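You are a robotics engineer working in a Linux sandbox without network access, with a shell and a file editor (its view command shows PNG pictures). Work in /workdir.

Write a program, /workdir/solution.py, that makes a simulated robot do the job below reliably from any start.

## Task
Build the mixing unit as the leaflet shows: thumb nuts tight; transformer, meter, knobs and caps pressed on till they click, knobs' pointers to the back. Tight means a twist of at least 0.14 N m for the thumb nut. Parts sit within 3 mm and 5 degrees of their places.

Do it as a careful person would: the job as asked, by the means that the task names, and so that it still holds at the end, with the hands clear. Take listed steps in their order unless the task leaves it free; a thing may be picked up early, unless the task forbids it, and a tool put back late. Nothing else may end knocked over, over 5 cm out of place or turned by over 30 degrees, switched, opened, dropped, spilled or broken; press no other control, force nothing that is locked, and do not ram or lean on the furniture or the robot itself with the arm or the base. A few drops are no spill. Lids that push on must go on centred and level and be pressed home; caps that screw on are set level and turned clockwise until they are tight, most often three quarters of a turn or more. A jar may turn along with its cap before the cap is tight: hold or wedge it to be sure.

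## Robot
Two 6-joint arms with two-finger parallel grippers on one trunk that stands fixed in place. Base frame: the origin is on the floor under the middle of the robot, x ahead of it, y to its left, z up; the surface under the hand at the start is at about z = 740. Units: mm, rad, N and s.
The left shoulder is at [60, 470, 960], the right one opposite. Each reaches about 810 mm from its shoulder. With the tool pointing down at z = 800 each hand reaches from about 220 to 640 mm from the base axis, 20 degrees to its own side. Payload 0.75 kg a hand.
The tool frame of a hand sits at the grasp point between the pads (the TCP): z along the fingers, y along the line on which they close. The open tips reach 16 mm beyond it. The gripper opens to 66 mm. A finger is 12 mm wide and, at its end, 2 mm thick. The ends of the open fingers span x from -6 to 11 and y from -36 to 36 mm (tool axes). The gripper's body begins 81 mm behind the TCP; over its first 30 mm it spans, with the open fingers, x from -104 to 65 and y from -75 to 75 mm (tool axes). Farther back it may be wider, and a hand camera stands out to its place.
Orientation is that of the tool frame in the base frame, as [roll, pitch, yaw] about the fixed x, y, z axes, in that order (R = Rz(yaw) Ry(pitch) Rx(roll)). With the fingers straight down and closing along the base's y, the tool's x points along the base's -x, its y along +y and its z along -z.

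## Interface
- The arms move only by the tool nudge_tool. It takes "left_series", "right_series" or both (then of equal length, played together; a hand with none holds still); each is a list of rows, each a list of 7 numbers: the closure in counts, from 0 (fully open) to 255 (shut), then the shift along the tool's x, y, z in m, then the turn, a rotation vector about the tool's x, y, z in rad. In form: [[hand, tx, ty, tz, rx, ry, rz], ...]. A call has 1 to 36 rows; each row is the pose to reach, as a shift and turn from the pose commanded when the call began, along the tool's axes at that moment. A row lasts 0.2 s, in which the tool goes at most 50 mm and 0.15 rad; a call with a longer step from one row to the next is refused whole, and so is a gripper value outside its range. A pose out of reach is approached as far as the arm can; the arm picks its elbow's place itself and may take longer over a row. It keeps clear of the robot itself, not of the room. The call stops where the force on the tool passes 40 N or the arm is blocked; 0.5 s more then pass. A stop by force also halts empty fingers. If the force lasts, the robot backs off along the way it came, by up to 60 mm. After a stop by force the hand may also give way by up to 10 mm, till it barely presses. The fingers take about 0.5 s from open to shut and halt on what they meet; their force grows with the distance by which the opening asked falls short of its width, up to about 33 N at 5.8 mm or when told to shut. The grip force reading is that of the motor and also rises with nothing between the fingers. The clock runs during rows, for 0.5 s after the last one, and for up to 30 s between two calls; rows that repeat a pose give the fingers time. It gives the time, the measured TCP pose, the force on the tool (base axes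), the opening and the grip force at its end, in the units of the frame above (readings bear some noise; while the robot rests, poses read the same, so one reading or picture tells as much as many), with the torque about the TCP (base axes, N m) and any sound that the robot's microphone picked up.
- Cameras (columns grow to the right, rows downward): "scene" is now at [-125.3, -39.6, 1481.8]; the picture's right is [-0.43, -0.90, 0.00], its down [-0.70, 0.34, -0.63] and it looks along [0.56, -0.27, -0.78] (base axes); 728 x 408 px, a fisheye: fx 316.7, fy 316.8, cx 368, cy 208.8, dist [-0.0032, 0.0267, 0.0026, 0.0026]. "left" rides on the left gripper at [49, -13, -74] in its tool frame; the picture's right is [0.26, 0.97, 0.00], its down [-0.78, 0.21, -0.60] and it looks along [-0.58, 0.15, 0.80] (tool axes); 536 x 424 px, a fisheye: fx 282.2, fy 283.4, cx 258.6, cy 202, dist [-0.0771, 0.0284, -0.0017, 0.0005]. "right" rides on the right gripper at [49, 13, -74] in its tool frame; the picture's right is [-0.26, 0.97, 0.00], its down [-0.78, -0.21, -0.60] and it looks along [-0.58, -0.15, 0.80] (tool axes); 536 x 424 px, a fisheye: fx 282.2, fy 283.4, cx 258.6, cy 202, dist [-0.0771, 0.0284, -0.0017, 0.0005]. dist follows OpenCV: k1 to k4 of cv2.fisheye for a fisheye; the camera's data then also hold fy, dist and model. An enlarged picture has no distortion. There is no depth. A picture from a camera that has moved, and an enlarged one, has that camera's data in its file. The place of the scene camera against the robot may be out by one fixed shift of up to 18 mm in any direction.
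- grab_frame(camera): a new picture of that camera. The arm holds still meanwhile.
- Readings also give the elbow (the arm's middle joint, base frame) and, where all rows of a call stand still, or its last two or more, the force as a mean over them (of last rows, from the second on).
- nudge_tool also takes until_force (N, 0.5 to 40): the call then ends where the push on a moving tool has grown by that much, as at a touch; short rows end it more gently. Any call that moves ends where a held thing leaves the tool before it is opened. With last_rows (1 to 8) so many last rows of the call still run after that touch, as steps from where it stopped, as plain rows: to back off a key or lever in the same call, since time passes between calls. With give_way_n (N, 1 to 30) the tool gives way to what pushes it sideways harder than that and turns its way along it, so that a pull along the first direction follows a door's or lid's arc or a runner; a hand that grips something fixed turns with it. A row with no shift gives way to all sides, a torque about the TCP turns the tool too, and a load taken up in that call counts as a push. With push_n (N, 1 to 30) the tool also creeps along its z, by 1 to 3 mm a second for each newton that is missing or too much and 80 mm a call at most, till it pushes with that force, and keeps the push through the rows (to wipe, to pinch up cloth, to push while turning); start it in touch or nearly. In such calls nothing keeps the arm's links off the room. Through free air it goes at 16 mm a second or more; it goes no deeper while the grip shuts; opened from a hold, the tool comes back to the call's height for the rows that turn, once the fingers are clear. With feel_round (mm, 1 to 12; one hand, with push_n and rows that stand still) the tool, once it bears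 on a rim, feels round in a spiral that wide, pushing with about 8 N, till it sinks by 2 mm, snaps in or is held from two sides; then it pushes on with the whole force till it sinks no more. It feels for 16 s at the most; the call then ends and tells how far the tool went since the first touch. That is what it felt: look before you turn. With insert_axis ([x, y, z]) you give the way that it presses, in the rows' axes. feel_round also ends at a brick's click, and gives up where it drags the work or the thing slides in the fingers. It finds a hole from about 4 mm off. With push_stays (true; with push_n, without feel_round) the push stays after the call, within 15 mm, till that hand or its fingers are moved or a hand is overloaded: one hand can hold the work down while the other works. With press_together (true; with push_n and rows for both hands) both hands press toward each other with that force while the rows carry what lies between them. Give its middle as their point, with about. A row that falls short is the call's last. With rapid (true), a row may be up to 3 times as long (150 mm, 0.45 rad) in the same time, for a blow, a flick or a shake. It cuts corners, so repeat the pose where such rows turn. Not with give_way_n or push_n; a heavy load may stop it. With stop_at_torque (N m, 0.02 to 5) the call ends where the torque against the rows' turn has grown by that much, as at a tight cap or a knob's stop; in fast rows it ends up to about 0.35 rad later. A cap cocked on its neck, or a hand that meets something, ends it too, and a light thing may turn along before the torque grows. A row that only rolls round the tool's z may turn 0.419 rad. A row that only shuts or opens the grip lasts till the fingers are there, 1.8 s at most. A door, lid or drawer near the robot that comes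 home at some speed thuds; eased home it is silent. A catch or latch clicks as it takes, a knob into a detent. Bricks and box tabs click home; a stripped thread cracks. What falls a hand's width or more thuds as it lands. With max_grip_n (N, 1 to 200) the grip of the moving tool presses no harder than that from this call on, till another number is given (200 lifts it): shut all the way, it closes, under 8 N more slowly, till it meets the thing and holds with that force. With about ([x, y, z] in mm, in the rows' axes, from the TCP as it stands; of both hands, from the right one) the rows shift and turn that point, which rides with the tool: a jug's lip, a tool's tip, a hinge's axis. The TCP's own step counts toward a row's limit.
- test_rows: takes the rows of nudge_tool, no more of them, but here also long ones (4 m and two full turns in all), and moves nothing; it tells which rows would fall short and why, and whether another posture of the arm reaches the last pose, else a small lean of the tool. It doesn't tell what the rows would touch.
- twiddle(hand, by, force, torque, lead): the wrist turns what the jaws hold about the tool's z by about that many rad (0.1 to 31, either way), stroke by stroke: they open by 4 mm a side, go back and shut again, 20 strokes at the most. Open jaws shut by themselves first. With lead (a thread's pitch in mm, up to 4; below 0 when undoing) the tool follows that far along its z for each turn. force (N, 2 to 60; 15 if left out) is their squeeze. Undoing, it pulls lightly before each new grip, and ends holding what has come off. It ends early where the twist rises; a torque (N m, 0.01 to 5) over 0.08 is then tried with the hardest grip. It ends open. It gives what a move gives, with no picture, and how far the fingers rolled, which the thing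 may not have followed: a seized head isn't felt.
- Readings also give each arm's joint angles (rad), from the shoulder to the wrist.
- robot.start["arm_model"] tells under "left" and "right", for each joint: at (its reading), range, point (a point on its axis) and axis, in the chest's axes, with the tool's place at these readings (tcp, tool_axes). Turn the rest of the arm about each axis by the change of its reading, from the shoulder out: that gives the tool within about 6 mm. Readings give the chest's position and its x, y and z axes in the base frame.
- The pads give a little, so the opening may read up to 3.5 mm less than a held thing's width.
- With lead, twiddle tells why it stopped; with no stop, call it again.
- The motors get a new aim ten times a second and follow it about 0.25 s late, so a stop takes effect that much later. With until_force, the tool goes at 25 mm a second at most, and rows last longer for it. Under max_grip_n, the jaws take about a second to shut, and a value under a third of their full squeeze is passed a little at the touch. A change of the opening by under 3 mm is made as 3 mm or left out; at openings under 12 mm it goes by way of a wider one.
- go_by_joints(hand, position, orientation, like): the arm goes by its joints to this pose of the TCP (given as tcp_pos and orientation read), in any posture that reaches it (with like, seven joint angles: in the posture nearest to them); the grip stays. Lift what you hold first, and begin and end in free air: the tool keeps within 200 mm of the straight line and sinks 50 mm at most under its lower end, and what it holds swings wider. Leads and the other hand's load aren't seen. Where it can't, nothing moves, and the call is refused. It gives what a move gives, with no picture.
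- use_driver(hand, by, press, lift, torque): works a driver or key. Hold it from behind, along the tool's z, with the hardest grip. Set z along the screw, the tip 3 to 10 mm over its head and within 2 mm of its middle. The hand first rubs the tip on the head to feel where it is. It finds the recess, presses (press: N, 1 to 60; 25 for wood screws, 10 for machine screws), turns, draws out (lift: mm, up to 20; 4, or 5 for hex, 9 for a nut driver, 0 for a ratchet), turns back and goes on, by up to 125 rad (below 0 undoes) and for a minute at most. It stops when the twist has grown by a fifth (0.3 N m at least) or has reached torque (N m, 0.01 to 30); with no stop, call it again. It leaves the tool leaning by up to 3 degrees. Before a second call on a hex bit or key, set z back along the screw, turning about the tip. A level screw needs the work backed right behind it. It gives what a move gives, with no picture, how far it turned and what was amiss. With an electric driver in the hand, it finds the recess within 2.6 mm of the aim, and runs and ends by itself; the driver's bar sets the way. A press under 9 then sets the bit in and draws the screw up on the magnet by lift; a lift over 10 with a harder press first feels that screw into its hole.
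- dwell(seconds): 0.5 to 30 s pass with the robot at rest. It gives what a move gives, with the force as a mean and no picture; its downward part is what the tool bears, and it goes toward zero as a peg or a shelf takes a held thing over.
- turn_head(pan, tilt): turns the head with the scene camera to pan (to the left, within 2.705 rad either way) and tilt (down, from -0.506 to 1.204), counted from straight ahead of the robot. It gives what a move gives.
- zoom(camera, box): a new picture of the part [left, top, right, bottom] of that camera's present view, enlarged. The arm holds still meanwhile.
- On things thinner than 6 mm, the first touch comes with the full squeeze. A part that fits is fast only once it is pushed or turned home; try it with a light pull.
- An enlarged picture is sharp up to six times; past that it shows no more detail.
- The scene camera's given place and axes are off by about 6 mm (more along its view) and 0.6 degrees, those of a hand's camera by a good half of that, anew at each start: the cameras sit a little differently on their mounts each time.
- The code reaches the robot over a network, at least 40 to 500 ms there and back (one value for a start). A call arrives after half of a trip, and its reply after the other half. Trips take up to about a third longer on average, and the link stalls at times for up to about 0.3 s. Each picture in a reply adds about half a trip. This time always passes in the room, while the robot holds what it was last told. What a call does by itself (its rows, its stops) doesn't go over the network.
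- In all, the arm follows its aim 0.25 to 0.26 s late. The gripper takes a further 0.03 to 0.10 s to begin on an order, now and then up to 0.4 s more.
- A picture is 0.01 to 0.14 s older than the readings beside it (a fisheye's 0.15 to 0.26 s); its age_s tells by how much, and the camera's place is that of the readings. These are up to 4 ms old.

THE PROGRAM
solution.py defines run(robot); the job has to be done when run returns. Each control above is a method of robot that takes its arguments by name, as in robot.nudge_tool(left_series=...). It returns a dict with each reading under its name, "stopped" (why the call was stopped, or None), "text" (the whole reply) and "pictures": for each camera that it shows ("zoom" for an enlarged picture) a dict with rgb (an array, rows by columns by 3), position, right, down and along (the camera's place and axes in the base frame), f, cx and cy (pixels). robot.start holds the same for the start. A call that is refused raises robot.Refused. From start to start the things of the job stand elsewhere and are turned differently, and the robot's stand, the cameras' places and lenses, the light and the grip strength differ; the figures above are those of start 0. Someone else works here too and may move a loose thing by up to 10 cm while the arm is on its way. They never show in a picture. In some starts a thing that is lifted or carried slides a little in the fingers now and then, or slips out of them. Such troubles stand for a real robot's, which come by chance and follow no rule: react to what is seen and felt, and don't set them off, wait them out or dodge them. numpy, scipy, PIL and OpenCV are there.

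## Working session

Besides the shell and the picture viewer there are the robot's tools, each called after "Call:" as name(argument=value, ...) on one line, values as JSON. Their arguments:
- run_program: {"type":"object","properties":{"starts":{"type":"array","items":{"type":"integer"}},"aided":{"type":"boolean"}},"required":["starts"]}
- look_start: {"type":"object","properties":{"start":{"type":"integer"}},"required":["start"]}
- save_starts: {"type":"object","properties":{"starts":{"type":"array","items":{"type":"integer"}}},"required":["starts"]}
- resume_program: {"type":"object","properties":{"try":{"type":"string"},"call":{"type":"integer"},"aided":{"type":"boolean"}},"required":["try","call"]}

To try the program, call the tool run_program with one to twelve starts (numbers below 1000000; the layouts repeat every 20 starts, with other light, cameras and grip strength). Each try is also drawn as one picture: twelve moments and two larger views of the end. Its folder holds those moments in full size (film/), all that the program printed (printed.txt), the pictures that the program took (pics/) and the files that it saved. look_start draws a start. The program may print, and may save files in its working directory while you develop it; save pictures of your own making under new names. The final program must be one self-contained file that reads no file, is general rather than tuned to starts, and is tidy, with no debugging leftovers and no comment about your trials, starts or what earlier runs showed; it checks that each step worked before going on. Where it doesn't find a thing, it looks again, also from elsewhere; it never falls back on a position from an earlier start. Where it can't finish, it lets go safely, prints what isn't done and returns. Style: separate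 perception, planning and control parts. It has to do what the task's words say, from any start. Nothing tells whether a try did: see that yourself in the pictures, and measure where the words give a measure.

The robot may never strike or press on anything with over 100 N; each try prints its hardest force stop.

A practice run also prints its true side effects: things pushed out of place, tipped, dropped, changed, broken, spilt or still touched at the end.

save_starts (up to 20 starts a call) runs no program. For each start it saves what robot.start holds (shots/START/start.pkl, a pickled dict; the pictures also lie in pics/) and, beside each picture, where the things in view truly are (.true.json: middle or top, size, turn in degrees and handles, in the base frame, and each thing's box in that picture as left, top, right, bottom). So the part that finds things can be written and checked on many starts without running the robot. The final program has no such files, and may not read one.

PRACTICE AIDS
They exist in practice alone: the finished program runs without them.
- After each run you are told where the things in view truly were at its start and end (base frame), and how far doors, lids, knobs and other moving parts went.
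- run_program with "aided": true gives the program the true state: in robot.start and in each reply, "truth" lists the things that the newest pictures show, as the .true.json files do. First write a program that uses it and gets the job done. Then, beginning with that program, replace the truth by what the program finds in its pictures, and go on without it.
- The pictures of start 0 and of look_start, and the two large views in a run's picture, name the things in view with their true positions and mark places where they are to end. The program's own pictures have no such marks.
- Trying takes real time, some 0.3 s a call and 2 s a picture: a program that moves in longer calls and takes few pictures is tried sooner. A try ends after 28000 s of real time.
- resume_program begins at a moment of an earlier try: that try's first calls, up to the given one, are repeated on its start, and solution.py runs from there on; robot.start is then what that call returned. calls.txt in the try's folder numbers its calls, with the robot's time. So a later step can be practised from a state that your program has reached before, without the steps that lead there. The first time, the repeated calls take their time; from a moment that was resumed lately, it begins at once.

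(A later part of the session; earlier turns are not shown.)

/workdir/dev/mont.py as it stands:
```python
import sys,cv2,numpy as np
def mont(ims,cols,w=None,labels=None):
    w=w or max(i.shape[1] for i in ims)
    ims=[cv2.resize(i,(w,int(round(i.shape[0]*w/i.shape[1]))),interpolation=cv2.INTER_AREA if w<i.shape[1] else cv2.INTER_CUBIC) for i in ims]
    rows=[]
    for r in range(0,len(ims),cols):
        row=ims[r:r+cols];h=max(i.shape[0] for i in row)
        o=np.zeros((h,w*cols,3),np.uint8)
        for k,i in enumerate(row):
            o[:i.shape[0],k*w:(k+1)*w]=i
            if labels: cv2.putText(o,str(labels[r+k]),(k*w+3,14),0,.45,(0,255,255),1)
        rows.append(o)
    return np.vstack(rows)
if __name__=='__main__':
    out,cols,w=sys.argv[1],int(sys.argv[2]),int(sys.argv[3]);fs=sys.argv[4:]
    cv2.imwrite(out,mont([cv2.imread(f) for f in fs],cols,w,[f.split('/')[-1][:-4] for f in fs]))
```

```bash
cd /workdir; grep -v "withheld" runs/048_start265/out.txt | cut -c1-190 | sed -n '14,120p'
```

```text
[79 214s] mount 0.9191192553400663 [10.83  0.51 -9.54 -3.53  8.32  3.55]
[126 258s]    refound case 0.82 [ 0.01 -0.01 -0.02  0.05 -0.04 -0.11]
[126 259s]    refound board 0.85 [-0.01 -0.   -0.01  0.05  0.    0.01]
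[126 259s]    refound panel 0.97 [-0.01  0.01 -0.01  0.11 -0.07 -0.06]
[126 274s] parts [('blue fader cap', [371.0, -492.0, 756.0], 1), ('red gain knob', [440.0, -542.0, 756.0], 0), ('red fader cap', [450.0, -506.0, 756.0], 2), ('blue gain knob', [337.0, -567.0
[126 283s] misfits [0.37 1.31 2.07 1.51 1.28 0.5  0.61 0.81 0.74 1.88] hand [ -1.3    0.11  -1.9    2.33  -4.43 -23.9 ]
[126 289s] misfits [0.47 1.34 2.14 1.5  1.16 0.51 0.54 0.9  0.77 2.14] hand [ -1.31   0.07  -1.8    2.15  -4.3  -24.01]
[126 296s] misfits [0.47 1.35 2.19 1.52 1.15 0.51 0.54 0.9  0.76 2.07] hand [ -1.31   0.07  -1.8    2.14  -4.31 -24.  ]
[126 296s] CHECKPOINT s1 call 126
[126 296s] STEP 2 board
[126 296s] case needs 82 [-1. -0. -0.]
[130 303s]     sight case [0.84] 962 [-0.13  0.84 -0.17  0.23  6.77  0.6 ]
[132 305s]    shove [0. 0. 0.] 96 [ 2.32 -2.85 -1.04  2.42 -0.2  -2.67] [3.1, 0.6, -1.1]
[133 307s]    shove [-0.51  0.63  0.23] 84 [  5.81  -3.76   2.03   8.3  -13.64  -3.31] [7.4, 1.5, -1.0]
[134 308s]    shove [-1.79  1.45 -0.22] 84 [  6.24  -3.08   2.45  15.37 -10.22  -2.64] [5.4, -1.3, -1.3]
[135 310s]    shove [-3.16  2.13 -0.76] 84 [ 3.72 -2.97  0.94 15.68 -5.15 -7.7 ] [7.3, -0.4, -0.2]
[136 312s]    shove [-3.98  2.78 -0.96] 82 [  2.32   1.45   2.72  24.91  -0.51 -15.53] [6.6, -0.4, -0.8]
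[137 314s]    shove [-4.49  2.46 -1.  ] 78 [  4.21   2.09   1.05  27.56  -3.68 -17.27] [9.8, 0.8, -0.9]
[138 315s]    shove [-5.41  2.   -1.  ] 76 [  1.1    1.26   0.4   21.5    6.87 -19.85] [5.8, -0.8, 0.0]
[139 317s]    shove [-5.66  1.73 -1.  ] 72 [  2.29   1.23  -0.88  20.28   4.06 -22.79] [11.7, 2.3, -0.1]
[140 319s]    shove [-6.16  1.46 -0.81] 68 [  1.22  -0.03   0.02  21.5    7.95 -23.06] [6.5, -0.5, -0.7]
[141 320s]    shove [-6.43  1.46 -0.81] 63 [  0.99   0.54   1.24  21.52   8.07 -23.13] [9.7, -0.2, -0.4]
[142 322s]    shove [-6.65  1.34 -1.  ] 58 [ -0.01   0.84   0.35  18.7    9.47 -26.63] [8.4, 0.6, -0.2]
[143 323s]    shove [-6.64  1.16 -1.  ] 52 [ -0.02   0.84  -0.24  16.67   8.76 -27.35] [8.3, 0.8, -2.1]
[144 325s]    shove [-6.64  0.98 -0.95] 46 [  0.59  -0.28   0.47  14.63   8.   -28.03] [7.9, 0.7, -1.0]
[145 326s]    shove [-6.77  1.04 -1.  ] 41 [  1.6    1.68   0.93  20.23   4.65 -27.38] [8.0, 0.6, -0.2]
[146 328s]    shove [-7.12  0.67 -1.  ] 36 [  1.98   0.77   0.4   14.71   9.17 -27.12] [9.7, 1.2, 0.2]
[147 329s]    shove [-7.56  0.5  -1.  ] 32 [  0.81  -0.67   0.3   14.74  10.2  -29.24] [8.8, 1.1, -0.5]
[148 331s]    shove [-7.73  0.65 -1.  ] 27 [ -0.32   0.82  -0.06  14.79  10.42 -31.35] [8.0, -0.5, -0.7]
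[149 333s]    shove [-7.66  0.47 -0.99] 21 [ -0.31  -1.08  -1.27  11.79  10.68 -30.86] [10.0, 0.0, -0.8]
[150 334s]    shove [-7.6   0.7  -0.71] 14 [ -0.8   -0.39  -0.84  13.91  12.68 -33.35] [9.7, 0.8, -2.0]
[151 336s]    shove [-7.42  0.79 -0.52] 8 [ -0.33   0.4    1.02  16.45   7.63 -32.08] [7.0, -0.6, -1.2]
[154 339s]     sight case [0.78] 980 [-1.83  3.29 -0.29 -0.11  6.18  1.74]
[154 339s] case needs 0 [-1. -0. -0.]
[154 339s] near left [  0.03 -60.  ] [-15.94  80.    25.27] 16.000000000399655
[160 345s]     sight board [0.78] 1031 [-0.81 -0.22 -0.09 -2.19  3.63 -0.84]
[162 346s]       settle [-0.24 -0.45 -1.64  0.02  0.02 -0.11] [ 0.    5.01  0.    2.45 -5.08 -4.31]
[163 346s]       settle [ 0.49  0.16  0.29 -0.01 -0.01  0.06] [ 0.    0.    0.   -2.66  0.    4.1 ]
[163 346s]     at grip [-0.49 -0.16 -0.48  0.61  0.45 -2.28]
[166 350s]     hold 0.77 [-0.03 -0.13 -0.36  4.16  0.39 -3.36] 11.3
[167 351s]    >> nudge_tool stopped in row 6 (left hand): the held thing left the tool; the commanded pose is now the measured one
[167 351s] TROUBLE the hand was stopped on its way
[176 359s]    refound case 0.79 [ 0.1  -0.82 -0.04  0.06 -0.    0.37]
[176 423s]    refound board 0.85 [  1.73 -30.8   -0.01   0.06   0.01  24.91]
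[176 423s]    refound panel 0.97 [-0.39  0.01 -0.02  0.11 -0.07  0.05]
[176 438s] parts [('blue fader cap', [371.0, -492.0, 756.0], 1), ('red gain knob', [440.0, -542.0, 756.0], 0), ('red fader cap', [450.0, -506.0, 756.0], 2), ('blue gain knob', [337.0, -567.0
[176 438s] case needs 0 [-1. -0. -0.]
[176 440s] near left [  0.01 -30.  ] [-15.94  80.    25.27] 16.000000000399655
[180 449s]     sight board [0.77] 1031 [-0.32 -0.08 -0.06 -1.2   2.82 -1.  ]
[182 451s]       settle [-0.68  0.35 -1.51 -0.01 -0.    0.07] [0.   4.1  0.   0.   0.   3.08]
[183 451s]       settle [-0.12  0.69 -0.79 -0.03 -0.06 -0.05] [ 0.    2.35  0.   -2.83  0.    0.  ]
[183 451s]     at grip [ 0.12 -0.69  1.31  2.2   4.94  1.89]
[187 456s]     hold 0.78 [-0.47 -0.16 -0.34 10.98 -0.92 -1.18] 11.3
[190 460s]     put [-2.07  1.05  0.75 -0.05  9.36  0.06]
[192 461s] grip 1.4090506373306728 28.00000000021554
[198 468s]     sight board [0.8] 994 [ 0.37  0.88 -1.06  0.99 -4.81  0.04]
[200 470s]       settle [ 1.78  0.82  0.74  0.04 -0.09 -0.07] [ 0.    0.    0.   -7.   -8.08  6.94]
[201 471s]       settle [ 0.89 -0.12  0.83 -0.    0.   -0.08] [  2.96   0.     0.   -15.81   0.    10.13]
[201 471s]     at grip [-0.89  0.12 -1.39  0.33 -0.26  3.35]
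[204 475s]     hold 0.76 [-0.29 -0.13 -1.12  1.88  0.97  4.25] 15.6
[207 478s]     hold 0.78 [-0.04 -0.01  0.03 -0.07  0.   -0.75] 15.6
[209 483s]     hold 0.77 [-0.1  -0.02  0.05  0.54  1.28 -1.32] 15.6
[209 484s]     sight case [0.91] 230 [-1.    1.58  0.84 -1.92  4.88  3.3 ]
[211 487s]     hold 0.78 [ 0.13 -0.09 -0.26  1.62  0.42 -0.43] 15.6
[211 487s]     sight case [0.88] 403 [0.3  0.57 1.29 4.58 6.21 1.14]
[212 488s]       settle [-1.45 -0.09 -0.62 -0.15  0.14  0.14] [  0.     0.     0.    23.01   0.   -23.44]
[213 489s]       settle [-0.63 -0.27 -0.22  0.01 -0.18 -0.32] [ 0.    0.    0.   11.33  0.   -7.73]
[214 490s]       settle [-0.66 -0.2  -0.32 -0.07 -0.07 -0.31] [ 0.    0.    0.   12.87  0.   -9.55]
[215 490s]       settle [-0.88 -0.18 -0.36 -0.07 -0.07 -0.09] [  0.     0.     0.    14.34   0.   -12.85]
[216 491s]       settle [ 0.18 -0.6  -0.03  0.04 -0.44 -0.5 ] [0.   0.   0.   0.   0.   5.68]
[217 491s]       settle [ 0.7  -0.47  0.02 -0.17 -0.59  0.06] [  0.     0.     0.   -13.29   0.    12.82]
[218 492s]       settle [-0.42 -0.23 -0.3  -0.18 -0.23  0.24] [ 0.    0.    0.    4.34  0.   -6.02]
[221 496s]     hold 0.69 [ -0.71   0.13   0.21 -21.45 -42.86  -3.81] 15.6
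[221 496s]    dip (0, 0) [  1.02   0.2    5.47  24.8  -33.38  -3.01] [-0.2, -0.9, 0.1]
[223 499s]     hold 0.78 [ 0.34  0.01 -0.06  4.75 -0.66  0.85] 15.6
[225 501s]     hold 0.78 [ 0.06 -0.01  0.    0.64  0.55  0.44] 15.6
[225 502s]     sight case [0.88] 414 [-0.17  0.15  1.26  4.71  7.65 -1.86]
[226 503s]       settle [ 0.82 -0.91  0.03 -0.   -0.13 -0.32] [-2.6  0.   0.   0.   0.   0. ]
[227 503s]       settle [ 0.58 -0.62  0.08  0.1  -0.13 -0.32] [ 0.    0.    0.   -6.23  0.   10.04]
[228 504s]       settle [ 0.47 -0.75 -0.05 -0.   -0.12 -0.32] [-1.94  0.    0.    0.    0.    0.  ]
[229 505s]       settle [-0.41 -0.38 -0.07  0.07 -0.03 -0.04] [ 0.    0.    0.    4.93  0.   -3.13]
[232 509s]     hold 0.71 [ -0.57   0.04  -0.09 -22.34 -37.88  -4.58] 15.6
[232 509s]    dip (0, 0) [  1.57   0.25   5.73  24.27 -36.89   0.26] [-1.4, -2.2, 2.6]
[234 513s]     hold 0.78 [ 0.34 -0.08  0.01 17.93 -2.32 -2.33] 15.6
[237 516s]     hold 0.8 [ 0.01  0.01  0.06  0.43 -0.23  0.52] 15.6
[237 516s]     sight case [0.85] 465 [ 0.03 -0.01  1.35  1.97  6.17 -1.95]
[238 517s]       settle [-0.79 -0.51 -0.5   0.02  0.37  0.47] [ -3.54   0.     0.    18.15   0.   -24.45]
[239 518s]       settle [ 0.12 -0.78 -0.2   0.09  0.04  0.32] [ -3.04   0.     0.     4.89   0.   -10.43]
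[240 518s]       settle [-0.5   0.14 -0.17  0.14 -0.01  0.15] [ 0.    0.    0.    5.44  0.   -6.  ]
[241 520s]       settle [ 1.23 -0.83  0.12  0.1  -0.36 -0.63] [  0.     0.     0.   -12.66   0.    17.81]
[242 520s]       settle [-0.47 -0.43 -0.23 -0.03 -0.09  0.01] [ -1.93   0.     0.     9.88   0.   -11.4 ]
[245 525s]     hold 0.72 [ -0.45   0.1   -0.01 -18.51 -29.71   0.17] 15.6
[245 526s]    dip (0.9, 0) [  1.86   0.18   6.07  17.28 -23.11   1.62] [-2.5, -2.6, 3.4]
[247 529s]     hold 0.79 [ 0.29 -0.12  0.09 15.98  0.78 -0.66] 15.6
[249 531s]     hold 0.77 [1.18 0.07 2.62 3.98 2.07 0.03] 16.0
[249 531s]     sight case [0.82] 500 [ 0.31  0.5   1.98 -4.68  4.22 -4.  ]
[250 533s]       settle [ 0.08  4.08 -1.52 -0.1   0.13  2.  ] [  0.    12.84   0.    -7.35 -17.83  -6.65]
[251 535s]       settle [-0.23  3.53 -1.13 -0.4   0.18  1.44] [  2.58  10.16   0.    -8.93 -11.71   0.  ]
[252 538s]       settle [-0.44  3.45 -1.05 -0.45  0.19  1.18] [  5.86   9.88   0.   -15.2   -7.68  10.49]
[253 540s]       settle [-0.87  3.05 -0.85 -0.32  0.44  0.72] [  9.66   7.83   0.   -17.17   0.    18.86]
[254 542s]       settle [-1.3   3.14 -0.76 -0.03  0.77  1.04] [  0.     5.66   0.    14.33 -10.51 -18.95]
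[255 544s]       settle [-1.12  2.91 -0.78 -0.52  0.47  0.67] [  8.76   7.11   0.   -12.55   0.    13.72]
[256 546s]       settle [-1.58  2.75 -0.54 -0.29  0.75  0.51] [6.66 4.26 0.   2.26 0.   0.  ]
[257 548s]       settle [-1.97  2.8  -0.46 -0.19  0.63  0.92] [7.34 3.62 0.   0.   0.   0.  ]
[258 550s]       settle [-2.04  2.65 -0.41 -0.16  0.52  0.84] [ 5.97  2.38  0.    5.74  0.   -6.75]
[259 552s]       settle [-2.16  2.63 -0.29 -0.07  0.41  0.92] [  5.42   0.     0.     8.53   0.   -10.6 ]
[260 554s]       settle [-2.03  2.66 -0.33 -0.07  0.41  0.92] [ 6.07  1.76  0.    4.61  0.   -6.25]
```

```bash
cd /workdir; cat src/h_control.py; sed -n 1,400p src/d_vision.py | sed -n '150,284p'
```

```text
# =====================================================================================
# Control: moving one soft arm to true poses
# =====================================================================================

STIFFNESS = np.array([90.0, 330.0, 300.0, 25.0, 130.0, 10.0])
SCATTER = np.array([0.9, 1.5, 3.0, 1.5, 2.5, 1.7]) * 1e-3
NO_LOAD = (np.zeros(3), np.zeros(3))
ROW_SHIFT, ROW_TURN, MOST_ROWS = 48.0, 0.14, 36


class Arm:
    """One arm with its hand. Its joints stop short of their aims, so each move allows for that lag."""

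    def __init__(self, robot, name):
        self.robot, self.name = robot, name
        self.linkage = Linkage(name)
        self.calibration = Calibration(self.linkage)
        self.reply = robot.start
        self.read = self.aim = self._read_pose()
        self.aim_is_known = False
        self.closure = 0
        self.trim = np.zeros((2, 6))
        self.load = NO_LOAD
        self.clicks = 0
        self.failed_grips = []

    def reading(self, key):
        return self.reply[f"{self.name}_{key}"]

    def _read_pose(self):
        return pose(Rotation.from_euler("xyz", self.reading("orientation")).as_matrix(), self.reading("tcp_pos"))

    def _take(self, reply, aim):
        """Notes a reply; gives whether the call ran freely to its end."""
        self.reply = reply
        self.read = self._read_pose()
        self.aim = self.read if reply["stopped"] else aim
        self.aim_is_known &= not reply["stopped"]
        self.clicks += any(sound in reply["text"].lower() for sound in ("click", "snap"))
        return not reply["stopped"] and "leant on" not in reply["text"]

    @property
    def joints(self):
        return self.linkage.inverse(self.read)

    @property
    def tool(self):
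        return self.calibration.true_pose(self.joints)

    @property
    def shoulder(self):
        return self.linkage.shoulder + self.calibration.errors[:3]

    @property
    def opening(self):
        return self.reading("opening")

    def jacobian(self, q, point):
        origins, axes, read = self.linkage.frames(q)
        return twists(origins, axes, apply(read, point))

    def give(self, q, point, force):
        """How far each joint yields to a force in N on a point of the tool."""
        return force @ self.jacobian(q, point)[:3] / 1000 / STIFFNESS

    def lag(self, q, way):
        """Where each joint comes to rest against its aim when it moves this way (1, -1, or 0 for not at all)."""
        reach = norm(self.linkage.wrist_offset(self.linkage.forward(q))[:2])
        sag = np.array([0, 4.5 + 0.0335 * reach, 5, 0, 1, 0]) * 1e-3 + self.give(q, *self.load)
        friction = np.array([2.3, 4.5 + 0.018 * reach, 6, 2.8, 4, 2.5]) * 1e-3
        return sag - way * friction + ((1 + way) * self.trim[0] + (1 - way) * self.trim[1]) / 2

    def send(self, aims, **options):
        """Runs rows to these commanded poses, with more rows where a step is too long."""
        path = [self.aim]
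        for T in aims:
            shift, turn = gap(T, path[-1])
            n = int(max(shift / ROW_SHIFT, turn / ROW_TURN) / (3 if options.get("rapid") else 1)) + 1
            path += [blend(path[-1], T, k / n) for k in range(1, n + 1)]
        for first in range(1, len(path), MOST_ROWS):
            chunk = path[first:first + MOST_ROWS]
            rows = [[int(self.closure), *(D[:3, 3] / 1000).tolist(), *rotvec(D).tolist()]
                    for D in inv(self.aim) @ np.array(chunk)]
            if not self._take(self.robot.nudge_tool(**{f"{self.name}_series": rows}, **options), chunk[-1]):
                return False
        return True

    def set_aim_anew(self):
        """Rows count from the aim, which drifts, and is unknown after a stop. A move by the joints to where they are sets it."""
        q = self.joints
        aim = self.linkage.forward(q - self.lag(q, 0))
        with suppress(self.robot.Refused):
            reply = self.robot.go_by_joints(hand=self.name, position=aim[:3, 3].tolist(), like=np.insert(q, 2, 0).tolist(),
                                            orientation=Rotation.from_matrix(aim[:3, :3]).as_euler("xyz").tolist())
            self.aim_is_known = True
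            self._take(reply, aim)

    def swing(self, stops):
        """Goes through free air, by the joints' straight way from one stop to the next; gives whether it got there."""
        path, self.aim_is_known = [self.joints], False
        for q in stops:
            poses = [self.linkage.forward(between) for between in np.linspace(path[-1], q, 9)]
            shift, turn = np.sum([gap(a, b) for a, b in zip(poses, poses[1:])], 0)
            rows = max(shift / 55, turn / 0.22) + min(max(shift / 10, turn / 0.05), 3)
            path += list(path[-1] + np.outer(1 - np.cos(np.linspace(0, np.pi, int(rows) + 2)[1:]), q - path[-1]) / 2)
        return self.follow(path[1:], free=False, rapid=True) and gap(self.read, poses[-1])[0] < 20

    def follow(self, path, free=True, **options):
        """Leads the joints along a path. At its end the aims go to the middle of the friction, where nothing creeps."""
        if not self.aim_is_known:
            self.set_aim_anew()
        stops = np.array([self.joints, *path])
        ways = np.sign(np.diff(stops, axis=0)) * (np.ptp(stops, axis=0) > 3e-4)
        aims = [q - self.lag(q, way) for q, way in zip([*stops, stops[-1]], [ways[0], *ways, 0])]
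        done = self.send([self.linkage.forward(q) for q in aims], **options)
        if done and free and self.aim_is_known:
            miss = np.clip(self.joints - stops[-1], -0.01, 0.01)
            self.trim += 0.3 * miss * np.array([ways[-1] >= 0, ways[-1] <= 0])
        return done

    def glide(self, T, stride=12.0, **how):
        """Goes straight to a true pose, and slows down towards it."""
        start = self.tool
        shift, turn = gap(T, start)
        shares = 1 - np.linspace(1, 0, int(max(shift, 200 * turn) / stride) + 3)[1:] ** 2
        return self.follow([self.calibration.joints_for(blend(start, T, share)) for share in shares], **how)

    def settle(self, T, point=PAD, lever=25.0, within=0.35, tries=16, for_dip=False):
        """Sets a point of the tool right, or right for a dip, with the few joints that do it best.

        A turn counts as much as it moves something lever mm from the point. Each try comes out a little by chance.
        """
        for tried in range(tries):
            q = self.joints
            J = self.jacobian(q, point)
            weights = np.diag([1, 1, 0.35 if for_dip else 0.6, lever / 2, lever / 2, lever])
            weights[:2, 2] = -J[:2, 1] / J[2, 1] * for_dip
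            wanted = weights @ difference(T @ pose(p=point), self.tool @ pose(p=point))
            choices = []
            for used in grid(*[(0, 1)] * 6):
                A = weights @ J * used
                step = np.linalg.solve(A.T @ A + 100 * np.eye(6), A.T @ wanted)
                choices.append((norm(A @ step - wanted) ** 2 + norm(A * SCATTER) ** 2 + 100 * step @ step, step))
            step = min(choices, key=lambda choice: choice[0])[1]
            log('      settle', wanted, step * 1e3)
            if norm(wanted) < within * (1 + tried / 8) or not step.any():
                break
            self.follow([q + 0.7 * step, q + step])

    def dipped(self, q, depth):
        """The joints after the shoulder alone has lowered the tool; no other move is as true to its line."""
        return q - np.eye(6)[1] * depth / self.jacobian(q, PAD)[2, 1]

    def before_dip(self, T, depth):
        return self.calibration.true_pose(self.dipped(self.calibration.joints_for(T), -depth))

    def dip(self, depth):
        q = self.joints
        return self.follow([self.dipped(q, d) for d in np.linspace(0, depth, int(abs(depth) / 2.5) + 2)[1:]], free=False)

    def sink(self, depth):
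        """Goes straight down from where it is, as far as it can."""
        return self.glide(shifted(self.tool, -depth * EZ), 4.0, free=False)

    def work_down(self, shift, radii):
        """Makes a shift with a small circling, which frees what catches on an edge."""
        T, shares = self.tool, np.linspace(0, 1, 22)[1:]
        circling = [rz(4 * np.pi * s) @ EX * (*radii, 0) * min(1, 5 * (1 - s)) for s in shares]
        path = [shifted(T, round_about + shift * min(1, 1.5 * s)) for s, round_about in zip(shares, circling)]
        return self.follow([self.calibration.joints_for(P) for P in path], free=False)

    def press(self, T, force):
        """Goes down to a true pose just below, bears on with about so many N, and eases off."""
        q = self.calibration.joints_for(T)
        give = self.give(q, PAD, -force * EZ)
        way = np.tanh((q - self.calibration.joints_for(shifted(T, EZ * 5))) / 0.002)
        aims = [q - self.lag(q, way) + share * give for share in (0, 0.25, 0.5, 0.75, 1, 1, 1, 0.5)]
        return self.send([self.linkage.forward(aim) for aim in [*aims, q - self.lag(q, 0)]])

    def spin(self, T, centre, angle, shift=np.zeros(3), pace=0.38):
        """Turns the hand from a true pose, clockwise about the upright through a point, and shifts it on the way."""
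        shares = np.linspace(0, 1, int(abs(angle) / pace) + 2)[1:]
        path = [self.calibration.joints_for(shifted(turned(T, rz(-angle * s), centre), shift * s)) for s in shares]
        return self.follow(path, free=False, rapid=True)

    def twist(self, T):
        """Turns the hand on to a true pose; gives the torque against that in N m."""
        self.follow([self.calibration.joints_for(T)] * 2, free=False)
        return self.reading("torque")[2]

    def open_to(self, opening):
        self.closure = int(np.clip(round(255 * (1 - opening / FULL_OPENING)), 0, 255))
        self.send([self.aim] * 3)

    def shut(self):
        self.open_to(0.0)
        return self.opening


        slope = np.linalg.norm(slopes, axis=2) + 1e-6
        left, mid, right = slope[:, 1:-3], slope[:, 2:-2], slope[:, 3:-1]
        sharpness = np.clip(3.2 - 4 * np.minimum(slope[:, :-4], slope[:, 4:]) / mid, 0.15, 1)
        strength = np.linalg.norm(slopes[:, 2:-2] * 10 / np.sqrt(profile[:, 3:-3] + 10), axis=2)
        strength *= (mid > left) & (mid >= right) & (strength > 0.25 * strength.max(1, keepdims=True))
        offset = s[3:-3] + np.clip((left - right) / (2 * (left - 2 * mid + right) - 1e-6), -0.5, 0.5)
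        best = np.argsort(-strength, 1)[:, :keep]
        self.offsets = np.take_along_axis(offset, best, 1)
        self.sureness = np.take_along_axis(sharpness * np.clip((strength / self.picture.grain - 1.5) / 3, 0, 1), best, 1)

    def misfit(self, T, scale):
        """Distance from each point to the edge that suits it best, and its robust weight."""
        moved = ((self.picture.project(apply(T, self.points)) - self.pixels) * self.normals).sum(1)
        errors = self.offsets - moved[:, None]
        merit = self.sureness * np.maximum(0, 1 - (errors / scale) ** 2) ** 2
        pick = (np.arange(len(moved)), merit.argmax(1))
        return errors[pick], merit[pick]

    def jacobian(self, T, pivot):
        P = apply(T, self.points)
        here = self.picture.project(P)
        G = np.stack([((self.picture.project(P + 0.01 * e) - here) * self.normals).sum(1) * 100
                      for e in np.eye(3)], 1)
        return np.c_[G, np.cross(P - pivot, G)]

    def shift_scores(self, shifts):
        """How well the outline lies on edges of its own direction when slid about in the picture."""
        layer = np.round(np.arctan2(*self.normals.T[::-1]) / np.pi * DIRECTIONS).astype(int) % DIRECTIONS
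        x, y = (np.clip(np.round(self.pixels[:, i] + shifts[:, i, None]).astype(int), 0, self.picture.size[i] - 1)
                for i in (0, 1))
        return (self.picture.crests[layer, y, x] / 255 - CHANCE) @ (self.weights * self.lengths)


class Fit:
    """A fitted pose, the share of its outline that lies on edges, and its standard errors."""

    def __init__(self, T, score, count, covariance):
        self.T, self.score, self.count, self.covariance = T, score, count, covariance
        self.sigma = np.sqrt(np.diag(covariance))


def fit_edges(shape, T, pictures, sigma, reaches=(12, 7, 4, 3), pivot=None, prior=None, most=700):
    """Moves the shape till its edges lie on those of the pictures.

    sigma holds the standard errors of the prior pose: three shifts, then three turns about the pivot.
    """
    prior = T if prior is None else prior
    pivot = prior[:3, 3] if pivot is None else pivot
    anchor = apply(inv(prior), pivot)
    stiffness = np.diag(1 / np.asarray(sigma, float) ** 2)
    H = stiffness
    for reach in reaches:
        outlines = [o for o in (Outline(shape, T, p, most) for p in pictures) if len(o.index)]
        if not outlines:
            return Fit(T, 0.0, 0, np.linalg.inv(stiffness))
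        for o in outlines:
            o.find_edges(reach)
        for scale in np.maximum(np.array([1.3, 1.0, 0.8, 0.6]) * reach, 1.6):
            pivot = apply(T, anchor)
            H = stiffness.copy()
            b = -stiffness @ np.r_[pivot - apply(prior, anchor), rotvec(T @ inv(prior))]
            for o in outlines:
                errors, merit = o.misfit(T, scale)
                J = o.jacobian(T, pivot)
                w = merit * o.weights / (0.6 * scale) ** 2
                H += J.T @ (J * w[:, None])
                b += J.T @ (w * errors)
            step = np.linalg.solve(H, b)
            T = shifted(turned(T, rot(step[3:]), pivot), step[:3])
    merit = np.concatenate([o.misfit(T, 3.0)[1] for o in outlines])
    weights = np.concatenate([o.weights for o in outlines])
    return Fit(T, float(merit @ weights / weights.sum()), len(merit), np.linalg.inv(H))


def slide_to_edges(shape, T, picture, reach, keep=3, most=150):
    """Poses near T, turned about the camera, at which the outline lies best on edges."""
    outline = Outline(shape, T, picture, most)
    if len(outline.index) < 10:
        return [T]
    stride = max(1.5, reach / 22)
    steps = np.arange(-reach, reach + 0.1, stride)
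    shifts = np.stack(np.meshgrid(steps, steps), -1).reshape(-1, 2)
    scores = cv2.GaussianBlur(outline.shift_scores(shifts).reshape(len(steps), -1), (0, 0), 0.8)
    peaks = np.flatnonzero(scores == cv2.dilate(scores, np.ones((5, 5))))
    middle = outline.pixels.mean(0)
    return [turned(T, turn_onto(picture.rays(middle), picture.rays(middle + shifts[i])), picture.camera[:3, 3])
            for i in peaks[np.argsort(-scores.ravel()[peaks])][:keep]]


def locate(shape, T, pictures, sigma, reach=10, rolls=(0.0,), pivot=None):
    """The best fit of a shape that lies within about reach pixels of T in the first picture."""
    first = pictures[0]
    view = unit(T[:3, 3] - first.camera[:3, 3])
    fits = [fit_edges(shape, start, [first], sigma, (7, 4, 3), pivot, T, most=300) for roll in rolls
            for start in slide_to_edges(shape, turned(T, rot(view * roll), T[:3, 3]), first, reach, keep=2)]
    return fit_edges(shape, max(fits, key=lambda f: f.score).T, pictures, sigma, (6, 4, 3), pivot, T)


def distinct(poses, keep, shift, turn):
    """The first poses that differ from each other by more than this shift or this turn."""
    kept = []
    for T in poses:
        if len(kept) < keep and all((np.array(gap(T, other)) > (shift, turn)).any() for other in kept):
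            kept.append(T)
    return kept


def rectangles_in(picture, plane, size, span, keep=4, cell=3.0, apart=15.0):
    """Poses in the plane of a given pose, so far apart, at which a rectangle of this size has edges along all of its sides."""
    n = int(span / cell)
    steps = np.arange(-n, n + 1) * cell
    plan = apply(plane, grid(steps, steps, [0])).reshape(len(steps), len(steps), 3)
    pixels = picture.project(plan)
    view = np.sqrt(picture.sample(pixels) + 10).astype(np.float32)
    valid = picture.inside(pixels)[..., None]
    gx, gy = (cv2.Sobel(view, cv2.CV_32F, i, 1 - i) * valid for i in (1, 0))
    tensor = np.dstack([(gx * gx).sum(2), 2 * (gx * gy).sum(2), (gy * gy).sum(2)])
    a, b = (int(round(side / cell / 2)) for side in size)
    found = []
    for yaw in np.arange(-np.pi / 2, np.pi / 2, min(2.0 / max(a, b), 3 * DEG)):
        c, s = np.cos(yaw), np.sin(yaw)
        spin = cv2.getRotationMatrix2D((n, n), yaw / DEG, 1)
        t = cv2.warpAffine(tensor, spin, tensor.shape[:2])
        excess = t @ np.float32([c * c - s * s, 2 * c * s, s * s - c * c])
        ends, sides = (np.minimum(np.sqrt(np.maximum(sign * excess, 0)), 4.0) for sign in (1, -1))
        ends, sides = cv2.blur(ends, (3, 2 * b)), cv2.blur(sides, (2 * a, 3))
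        score = np.sqrt(np.maximum([np.roll(ends, a, 1), np.roll(ends, -a, 1),
                                    np.roll(sides, b, 0), np.roll(sides, -b, 0)], 0)).sum(0)
        for _ in range(keep):
            _, best, _, (column, row) = cv2.minMaxLoc(score)
            found.append((best, plane @ pose(rz(yaw), rz(yaw) @ (steps[column], steps[row], 0))))
            cv2.circle(score, (column, row), round(apart / cell), 0.0, -1)
    return distinct([T for _, T in sorted(found, key=lambda item: -item[0])], keep, apart, apart / 75)
```

```bash
cd /workdir; grep -v "withheld\|settle" runs/048_start265/out.txt | cut -c1-230 | sed -n '80,125p'; grep -n "PEG_TOP\|BOARD_LEVEL\|CASE_RIM\|STUD_TOP\|PANEL_LEVEL\|MASTER_AT" src/c_things.py | head; ls runs/048_start265/ov | tr '\n' ' '
```

```text
[234 513s]     hold 0.78 [ 0.34 -0.08  0.01 17.93 -2.32 -2.33] 15.6
[237 516s]     hold 0.8 [ 0.01  0.01  0.06  0.43 -0.23  0.52] 15.6
[237 516s]     sight case [0.85] 465 [ 0.03 -0.01  1.35  1.97  6.17 -1.95]
[245 525s]     hold 0.72 [ -0.45   0.1   -0.01 -18.51 -29.71   0.17] 15.6
[245 526s]    dip (0.9, 0) [  1.86   0.18   6.07  17.28 -23.11   1.62] [-2.5, -2.6, 3.4]
[247 529s]     hold 0.79 [ 0.29 -0.12  0.09 15.98  0.78 -0.66] 15.6
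[249 531s]     hold 0.77 [1.18 0.07 2.62 3.98 2.07 0.03] 16.0
[249 531s]     sight case [0.82] 500 [ 0.31  0.5   1.98 -4.68  4.22 -4.  ]
[268 569s]    >> nudge_tool stopped in row 7 (right hand): the force on the tool passed its limit at 42 N (the readings are from after the stop); the commanded pose is now the measured one
[268 569s] TROUBLE the board has slipped out of the fingers
[277 580s]    refound case 0.8 [-0.9  -2.35 -0.04  0.06 -0.01  0.69]
[277 699s]    refound board 0.48 [ 332.65 -275.26    0.03    0.     -0.   -411.23]
[278 768s]    askew board 0.44 [ 303.36  274.54   40.73   69.42   66.63 1612.84]
[278 768s]    refound panel 0.97 [ 0.28  0.27 -0.01  0.11 -0.07 -0.08]
[278 776s] parts [('blue fader cap', [371.0, -492.0, 756.0], 1), ('red gain knob', [440.0, -542.0, 756.0], 0), ('red fader cap', [450.0, -506.0, 756.0], 2), ('blue gain knob', [337.0, -567.0, 757.0], 0), ('meter', [397.0, -642.0, 
[278 776s] case needs 0 [-1. -0. -0.]
[278 776s] grip 1.4154788743432756 28.00000000021554
[282 791s]     sight board [0.3, 0.5] 970 [   7.57   -4.8     0.03   19.5    14.28 -185.08]
[282 791s] TROUBLE the board is not where it was
[290 799s]    refound case 0.8 [-0.    0.08 -0.04  0.06 -0.01 -0.02]
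[290 833s]    refound board 0.82 [   7.99   -4.63    0.01    0.03    0.02 -220.01]
[290 833s]    refound panel 0.97 [-0.02  0.09 -0.02  0.11 -0.07 -0.04]
[290 837s] parts [('blue fader cap', [371.0, -492.0, 756.0], 1), ('red gain knob', [440.0, -542.0, 756.0], 0), ('red fader cap', [450.0, -506.0, 756.0], 2), ('blue gain knob', [337.0, -567.0, 757.0], 0), ('meter', [397.0, -642.0, 
[290 837s] case needs 0 [-1. -0. -0.]
[290 838s] TROUBLE the board is out of reach
[295 848s]    refound case 0.8 [ 0.   -0.   -0.04  0.06 -0.    0.03]
[295 849s]    refound board 0.82 [ 0.02  0.   -0.01  0.04  0.01 -0.  ]
[295 850s]    refound panel 0.97 [-0.    0.   -0.01  0.11 -0.07 -0.01]
[295 857s] parts [('blue fader cap', [371.0, -492.0, 756.0], 1), ('red gain knob', [440.0, -542.0, 756.0], 0), ('red fader cap', [450.0, -506.0, 756.0], 2), ('blue gain knob', [337.0, -567.0, 757.0], 0), ('meter', [397.0, -642.0, 
[295 857s] case needs 0 [-1. -0. -0.]
[295 858s] TROUBLE the board is out of reach
[300 865s]    refound case 0.8 [ 0.    0.   -0.04  0.06 -0.    0.01]
[300 866s]    refound board 0.82 [-0.   -0.   -0.01  0.03  0.01 -0.04]
[300 866s]    refound panel 0.97 [ 0.   -0.   -0.02  0.11 -0.07  0.02]
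[300 874s] parts [('blue fader cap', [371.0, -492.0, 756.0], 1), ('red gain knob', [440.0, -542.0, 756.0], 0), ('red fader cap', [450.0, -506.0, 756.0], 2), ('blue gain knob', [337.0, -567.0, 757.0], 0), ('meter', [397.0, -642.0, 
[300 874s] case needs 0 [-1. -0. -0.]
[300 875s] TROUBLE the board is out of reach
[305 881s]    refound case 0.8 [-0.   -0.   -0.04  0.06 -0.    0.02]
[305 882s]    refound board 0.82 [ 0.    0.   -0.01  0.04  0.01 -0.04]
[305 882s]    refound panel 0.97 [-0.   -0.   -0.02  0.11 -0.07 -0.  ]
[305 891s] parts [('blue fader cap', [371.0, -492.0, 756.0], 1), ('red gain knob', [440.0, -542.0, 756.0], 0), ('red fader cap', [450.0, -506.0, 756.0], 2), ('blue gain knob', [337.0, -567.0, 757.0], 0), ('meter', [397.0, -642.0, 
[305 891s] END 2
12:MASTER_AT = (-40.0, -74.0)
19:POTS = [(GAIN_X, y) for y in CHANNELS.values()] + [MASTER_AT]
22:BOARD_LEVEL, PEG_TOP, PANEL_LEVEL, STUD_TOP = 11.3, 17.0, 43.0, 55.0
23:CASE_RIM, BOARD_THICKNESS, PANEL_THICKNESS = 42.3, 1.6, 2.5
36:    a, b, wall, top, floor = 89.7, 129.6, 2.3, CASE_RIM, 5.6
43:            s.cylinder(i * 66, j * 97, floor, BOARD_LEVEL, 11.7, edges="tb")
45:        s.cylinder(x, y, floor, PANEL_LEVEL, 10.3, edges="ts")
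46:        s.cylinder(x, y, PANEL_LEVEL, STUD_TOP - 1, 4.9, edges="ts")
47:        s.circle(x, y, STUD_TOP, 3.0)
49:        s.cylinder(x, y, BOARD_LEVEL, PEG_TOP - 1, 5.9, edges="s")
0130_sight.jpg 0154_sight.jpg 0160_sight.jpg 0166_hold.jpg 0180_sight.jpg 0187_hold.jpg 0198_sight.jpg 0204_hold.jpg 0207_hold.jpg 0209_hold.jpg 0209_sight.jpg 0211_hold.jpg 0211_sight.jpg 0221_hold.jpg 0223_hold.jpg 0225_hold.jpg 0225_sight.jpg 0232_hold.jpg 0234_hold.jpg 0237_hold.jpg 0237_sight.jpg 0245_hold.jpg 0247_hold.jpg 0249_hold.jpg 0249_sight.jpg 0278_askew.jpg 0282_sight.jpg 
```

```bash
cd /workdir; grep -h "dip (\|grip [0-9]\|sunk" runs/04[5-8]_*/out.txt | awk '/grip [0-9]/{c=0} {c++; if (c<=3) print}' | cut -c1-120 | head -5; for r in runs/04[5-8]_*; do awk -v r=$r '/STEP 2/{f=1} /STEP 3/{f=0} f&&/\] grip [0-9]/{g=$NF} f&&/ dip \(/{printf "%s lean %.0f ", r, g; print}' $r/out.txt | sed 's/\[[0-9]* [0-9]*s\]//' | cut -c6-130; done
```

```text
[151 401s] grip 1.5459511994940198 32.0000000001834
[176 444s]    dip (0, 0) [ 1.29  0.05  3.34 -5.59  4.7  -1.01] [0.1, -0.2, -1.8]
[178 459s]    sunk [ 1.79  0.2   1.13 -6.69 -2.06 -1.91] [-0.1, -1.3, -1.4]
[347 680s] grip 0.2143867087568659 11.482473916745825
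[368 719s] grip 0.21547242878125794 11.482473916745825
045_start222 lean 32     dip (0, 0) [ 1.29  0.05  3.34 -5.59  4.7  -1.01] [0.1, -0.2, -1.8]
045_start225 lean 28     dip (0, 0) [-1.08 -0.75  1.26 -0.62 12.79  5.67] [1.4, 0.5, -0.9]
045_start231 lean 20     dip (0, 0) [-0.81 -1.29  2.8   2.88  3.98 -5.41] [0.2, 0.6, 0.2]
045_start239 lean 24     dip (0, 0) [-0.23 -1.06  2.02 -6.48 19.75 -2.53] [1.8, -1.1, -0.7]
045_start242 lean 32     dip (0, 0) [-1.26 -0.82  1.65 -3.85  8.28  3.77] [0.7, -1.4, -1.7]
045_start245 lean 28     dip (0, 0) [-0.21 -0.57  1.58 -7.9   5.74  1.97] [-1.1, -1.1, -1.5]
045_start246 lean 0     dip (0, 0) [-0.83 -0.24  1.78 -3.21 10.95 -0.76] [0.8, -0.4, -1.3]
045_start251 lean 20     dip (0, 0) [-0.32 -0.08  3.34 -8.2   7.91  2.75] [1.5, -0.2, -1.5]
045_start255 lean 24     dip (0, 0) [-1.07  0.17  1.82  4.99  8.27  7.47] [-0.6, -0.3, -0.9]
045_start256 lean 20     dip (0, 0) [-0.47 -0.5   0.56 -0.96 -1.52  2.29] [-0.8, -1.9, 1.4]
045_start259 lean 20     dip (0, 0) [-0.14 -0.79  2.05 -6.29 13.61  2.82] [-2.5, -1.6, -0.2]
048_start262 lean 32     dip (0, 0) [ 0.2  -1.05  3.08 12.66  2.89 -1.48] [0.7, -0.3, -1.2]
048_start263 lean 16     dip (0, 0) [ -0.12  -0.25   1.28 -10.67  -0.6    3.04] [1.2, 1.8, -1.6]
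048_start264 lean 20     dip (0, 0) [ -0.66  -0.41   3.37 -10.28   5.12   2.11] [0.3, 1.2, -0.8]
048_start265 lean 28     dip (0, 0) [  1.02   0.2    5.47  24.8  -33.38  -3.01] [-0.2, -0.9, 0.1]
048_start265 lean 28     dip (0, 0) [  1.57   0.25   5.73  24.27 -36.89   0.26] [-1.4, -2.2, 2.6]
048_start265 lean 28     dip (0.9, 0) [  1.86   0.18   6.07  17.28 -23.11   1.62] [-2.5, -2.6, 3.4]
048_start267 lean 12     dip (0, 0) [-0.94 -0.63  1.53 -5.2   5.64 -0.09] [1.2, -0.5, -2.6]
048_start268 lean 16     dip (0, 0) [ -0.9   -0.5    1.86 -13.26   0.44   3.71] [-0.7, 0.2, -2.1]
048_start269 lean 16     dip (0, 0) [-0.16 -0.88  1.07 -6.45  8.49 -0.59] [0.0, -0.6, -1.7]
048_start271 lean 8     dip (0, 0) [-0.75 -0.59  3.1  -4.29  2.03  0.82] [-1.5, 0.7, -0.7]
048_start274 lean 16     dip (0, 0) [-1.6  -0.69  1.88  0.18  9.88  2.75] [0.5, -0.3, -1.9]
048_start275 lean 24     dip (0, 0) [-1.36 -0.45  1.66  6.11  4.37  3.91] [1.0, -0.5, -1.1]
048_start291 lean 20     dip (0, 0) [ -1.08  -0.68   1.77 -11.97   9.25   3.65] [-1.0, -0.5, -1.1]
```

```bash
cd /workdir; sed -n 8,75p src/c_things.py; cd runs/048_start265/ov; python3 /workdir/dev/mont.py /tmp/r82.png 2 800 0211_hold.jpg 0211_sight.jpg 0221_hold.jpg 0249_hold.jpg
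```

```text
MAT_SIZE, MAT_LABEL = (339.0, 878.5), (-161.4, 398.0, 12.8, 69.5)
TABLE_AREA = ((-215.0, -482.0), (160.0, 512.0))
CHANNELS = {"red": 80.0, "yellow": 44.0, "green": 8.0, "blue": -28.0}
GAIN_X = 22.0
MASTER_AT = (-40.0, -74.0)
METER_AT = (28.0, -74.0)
TRANSFORMER_AT = (58.0, 26.0)
FADER_X = -38.0
TANG_X = dict(zip(CHANNELS, (-46.1, -30.1, -52.1, -36.1)))
STUDS = [(77.0, 117.0), (-77.0, -117.0), (77.0, -117.0), (-77.0, 117.0)]
PEGS = [(66.0, 97.0), (66.0, -97.0), (-66.0, 97.0)]
POTS = [(GAIN_X, y) for y in CHANNELS.values()] + [MASTER_AT]
PANEL_PATCHES = [(*METER_AT, 26.5, 34.5)] + [patch for y in CHANNELS.values() for patch in (
    (-40, y, 51.8, 4.6), (50.4, y - 0.27, 14, 28), (-75.75, y - 0.27, 8.3, 28))]
BOARD_LEVEL, PEG_TOP, PANEL_LEVEL, STUD_TOP = 11.3, 17.0, 43.0, 55.0
CASE_RIM, BOARD_THICKNESS, PANEL_THICKNESS = 42.3, 1.6, 2.5
SHAFT_TOP, TANG_TOP = 46.5, 47.5
NUT_LEAD, NUT_FREE_RUN = 0.8 / (2 * np.pi), 31.0


def mat_shape():
    s = Shape(8.0)
    s.box(0, 0, TABLE_TOP - MAT_TOP, 0, *MAT_SIZE, edges="tb")
    return s


def case_shape(step=2.5):
    s = Shape(step)
    a, b, wall, top, floor = 89.7, 129.6, 2.3, CASE_RIM, 5.6
    s.box(0, 0, 0, floor, 2 * a, 2 * b, edges="")
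    for j in (1, -1):
        s.box(0, j * (b - wall / 2), 0, top, 2 * a, wall, edges="")
        s.box(j * (a - wall / 2), 0, 0, top, wall, 2 * b, edges="")
        for i in (1, -1):
            s.line((i * a, j * b, 3), (i * a, j * b, top))
            s.cylinder(i * 66, j * 97, floor, BOARD_LEVEL, 11.7, edges="tb")
    for x, y in STUDS:
        s.cylinder(x, y, floor, PANEL_LEVEL, 10.3, edges="ts")
        s.cylinder(x, y, PANEL_LEVEL, STUD_TOP - 1, 4.9, edges="ts")
        s.circle(x, y, STUD_TOP, 3.0)
    for x, y in PEGS:
        s.cylinder(x, y, BOARD_LEVEL, PEG_TOP - 1, 5.9, edges="s")
        s.circle(x, y, PEG_TOP, 5.0)
    s.rectangle(0, 0, top, 2 * a, 2 * b)
    s.rectangle(0, 0, top, 2 * (a - wall), 2 * (b - wall))
    s.rectangle(0, 0, floor, 2 * (a - wall), 2 * (b - wall), weight=0.3)
    s.rectangle(0, 0, 3.3, 2 * a, 2 * b, weight=0.3)
    s.loop([(-a - 0.3, y, z) for y, z in ((60, 16.1), (-60, 16.1), (-60, 31), (60, 31))], facing=-EX)
    return s


def board_shape(step=2.5):
    s = Shape(step)
    z = BOARD_THICKNESS
    s.box(0, 0, 0, z, 150, 210, edges="t")
    for x, y in PEGS:
        s.circle(x, y, z, 7.2, facing=EZ)
    for x, y in POTS:
        s.box(x, y, z, 16.6, 15.7, 15.7)
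        s.cylinder(x, y, 16.6, 34.9, 8.1)
        s.cylinder(x, y, 34.9, SHAFT_TOP - 1, 5.7)
        s.circle(x, y, SHAFT_TOP, 3.7)
    for colour, y in CHANNELS.items():
        s.box(FADER_X, y, z, 18.6, 59.7, 11.7)
        s.box(TANG_X[colour], y, 18.6, 38.7, 11.9, 2.1, edges="ts")
        s.box(TANG_X[colour], y, 38.7, TANG_TOP - 1.5, 5.7, 2.1, edges="sb")
        s.rectangle(TANG_X[colour], y, TANG_TOP, 4.0, 2.0)
        s.cylinder(4, y - 12, z, 11, 5.5)
```

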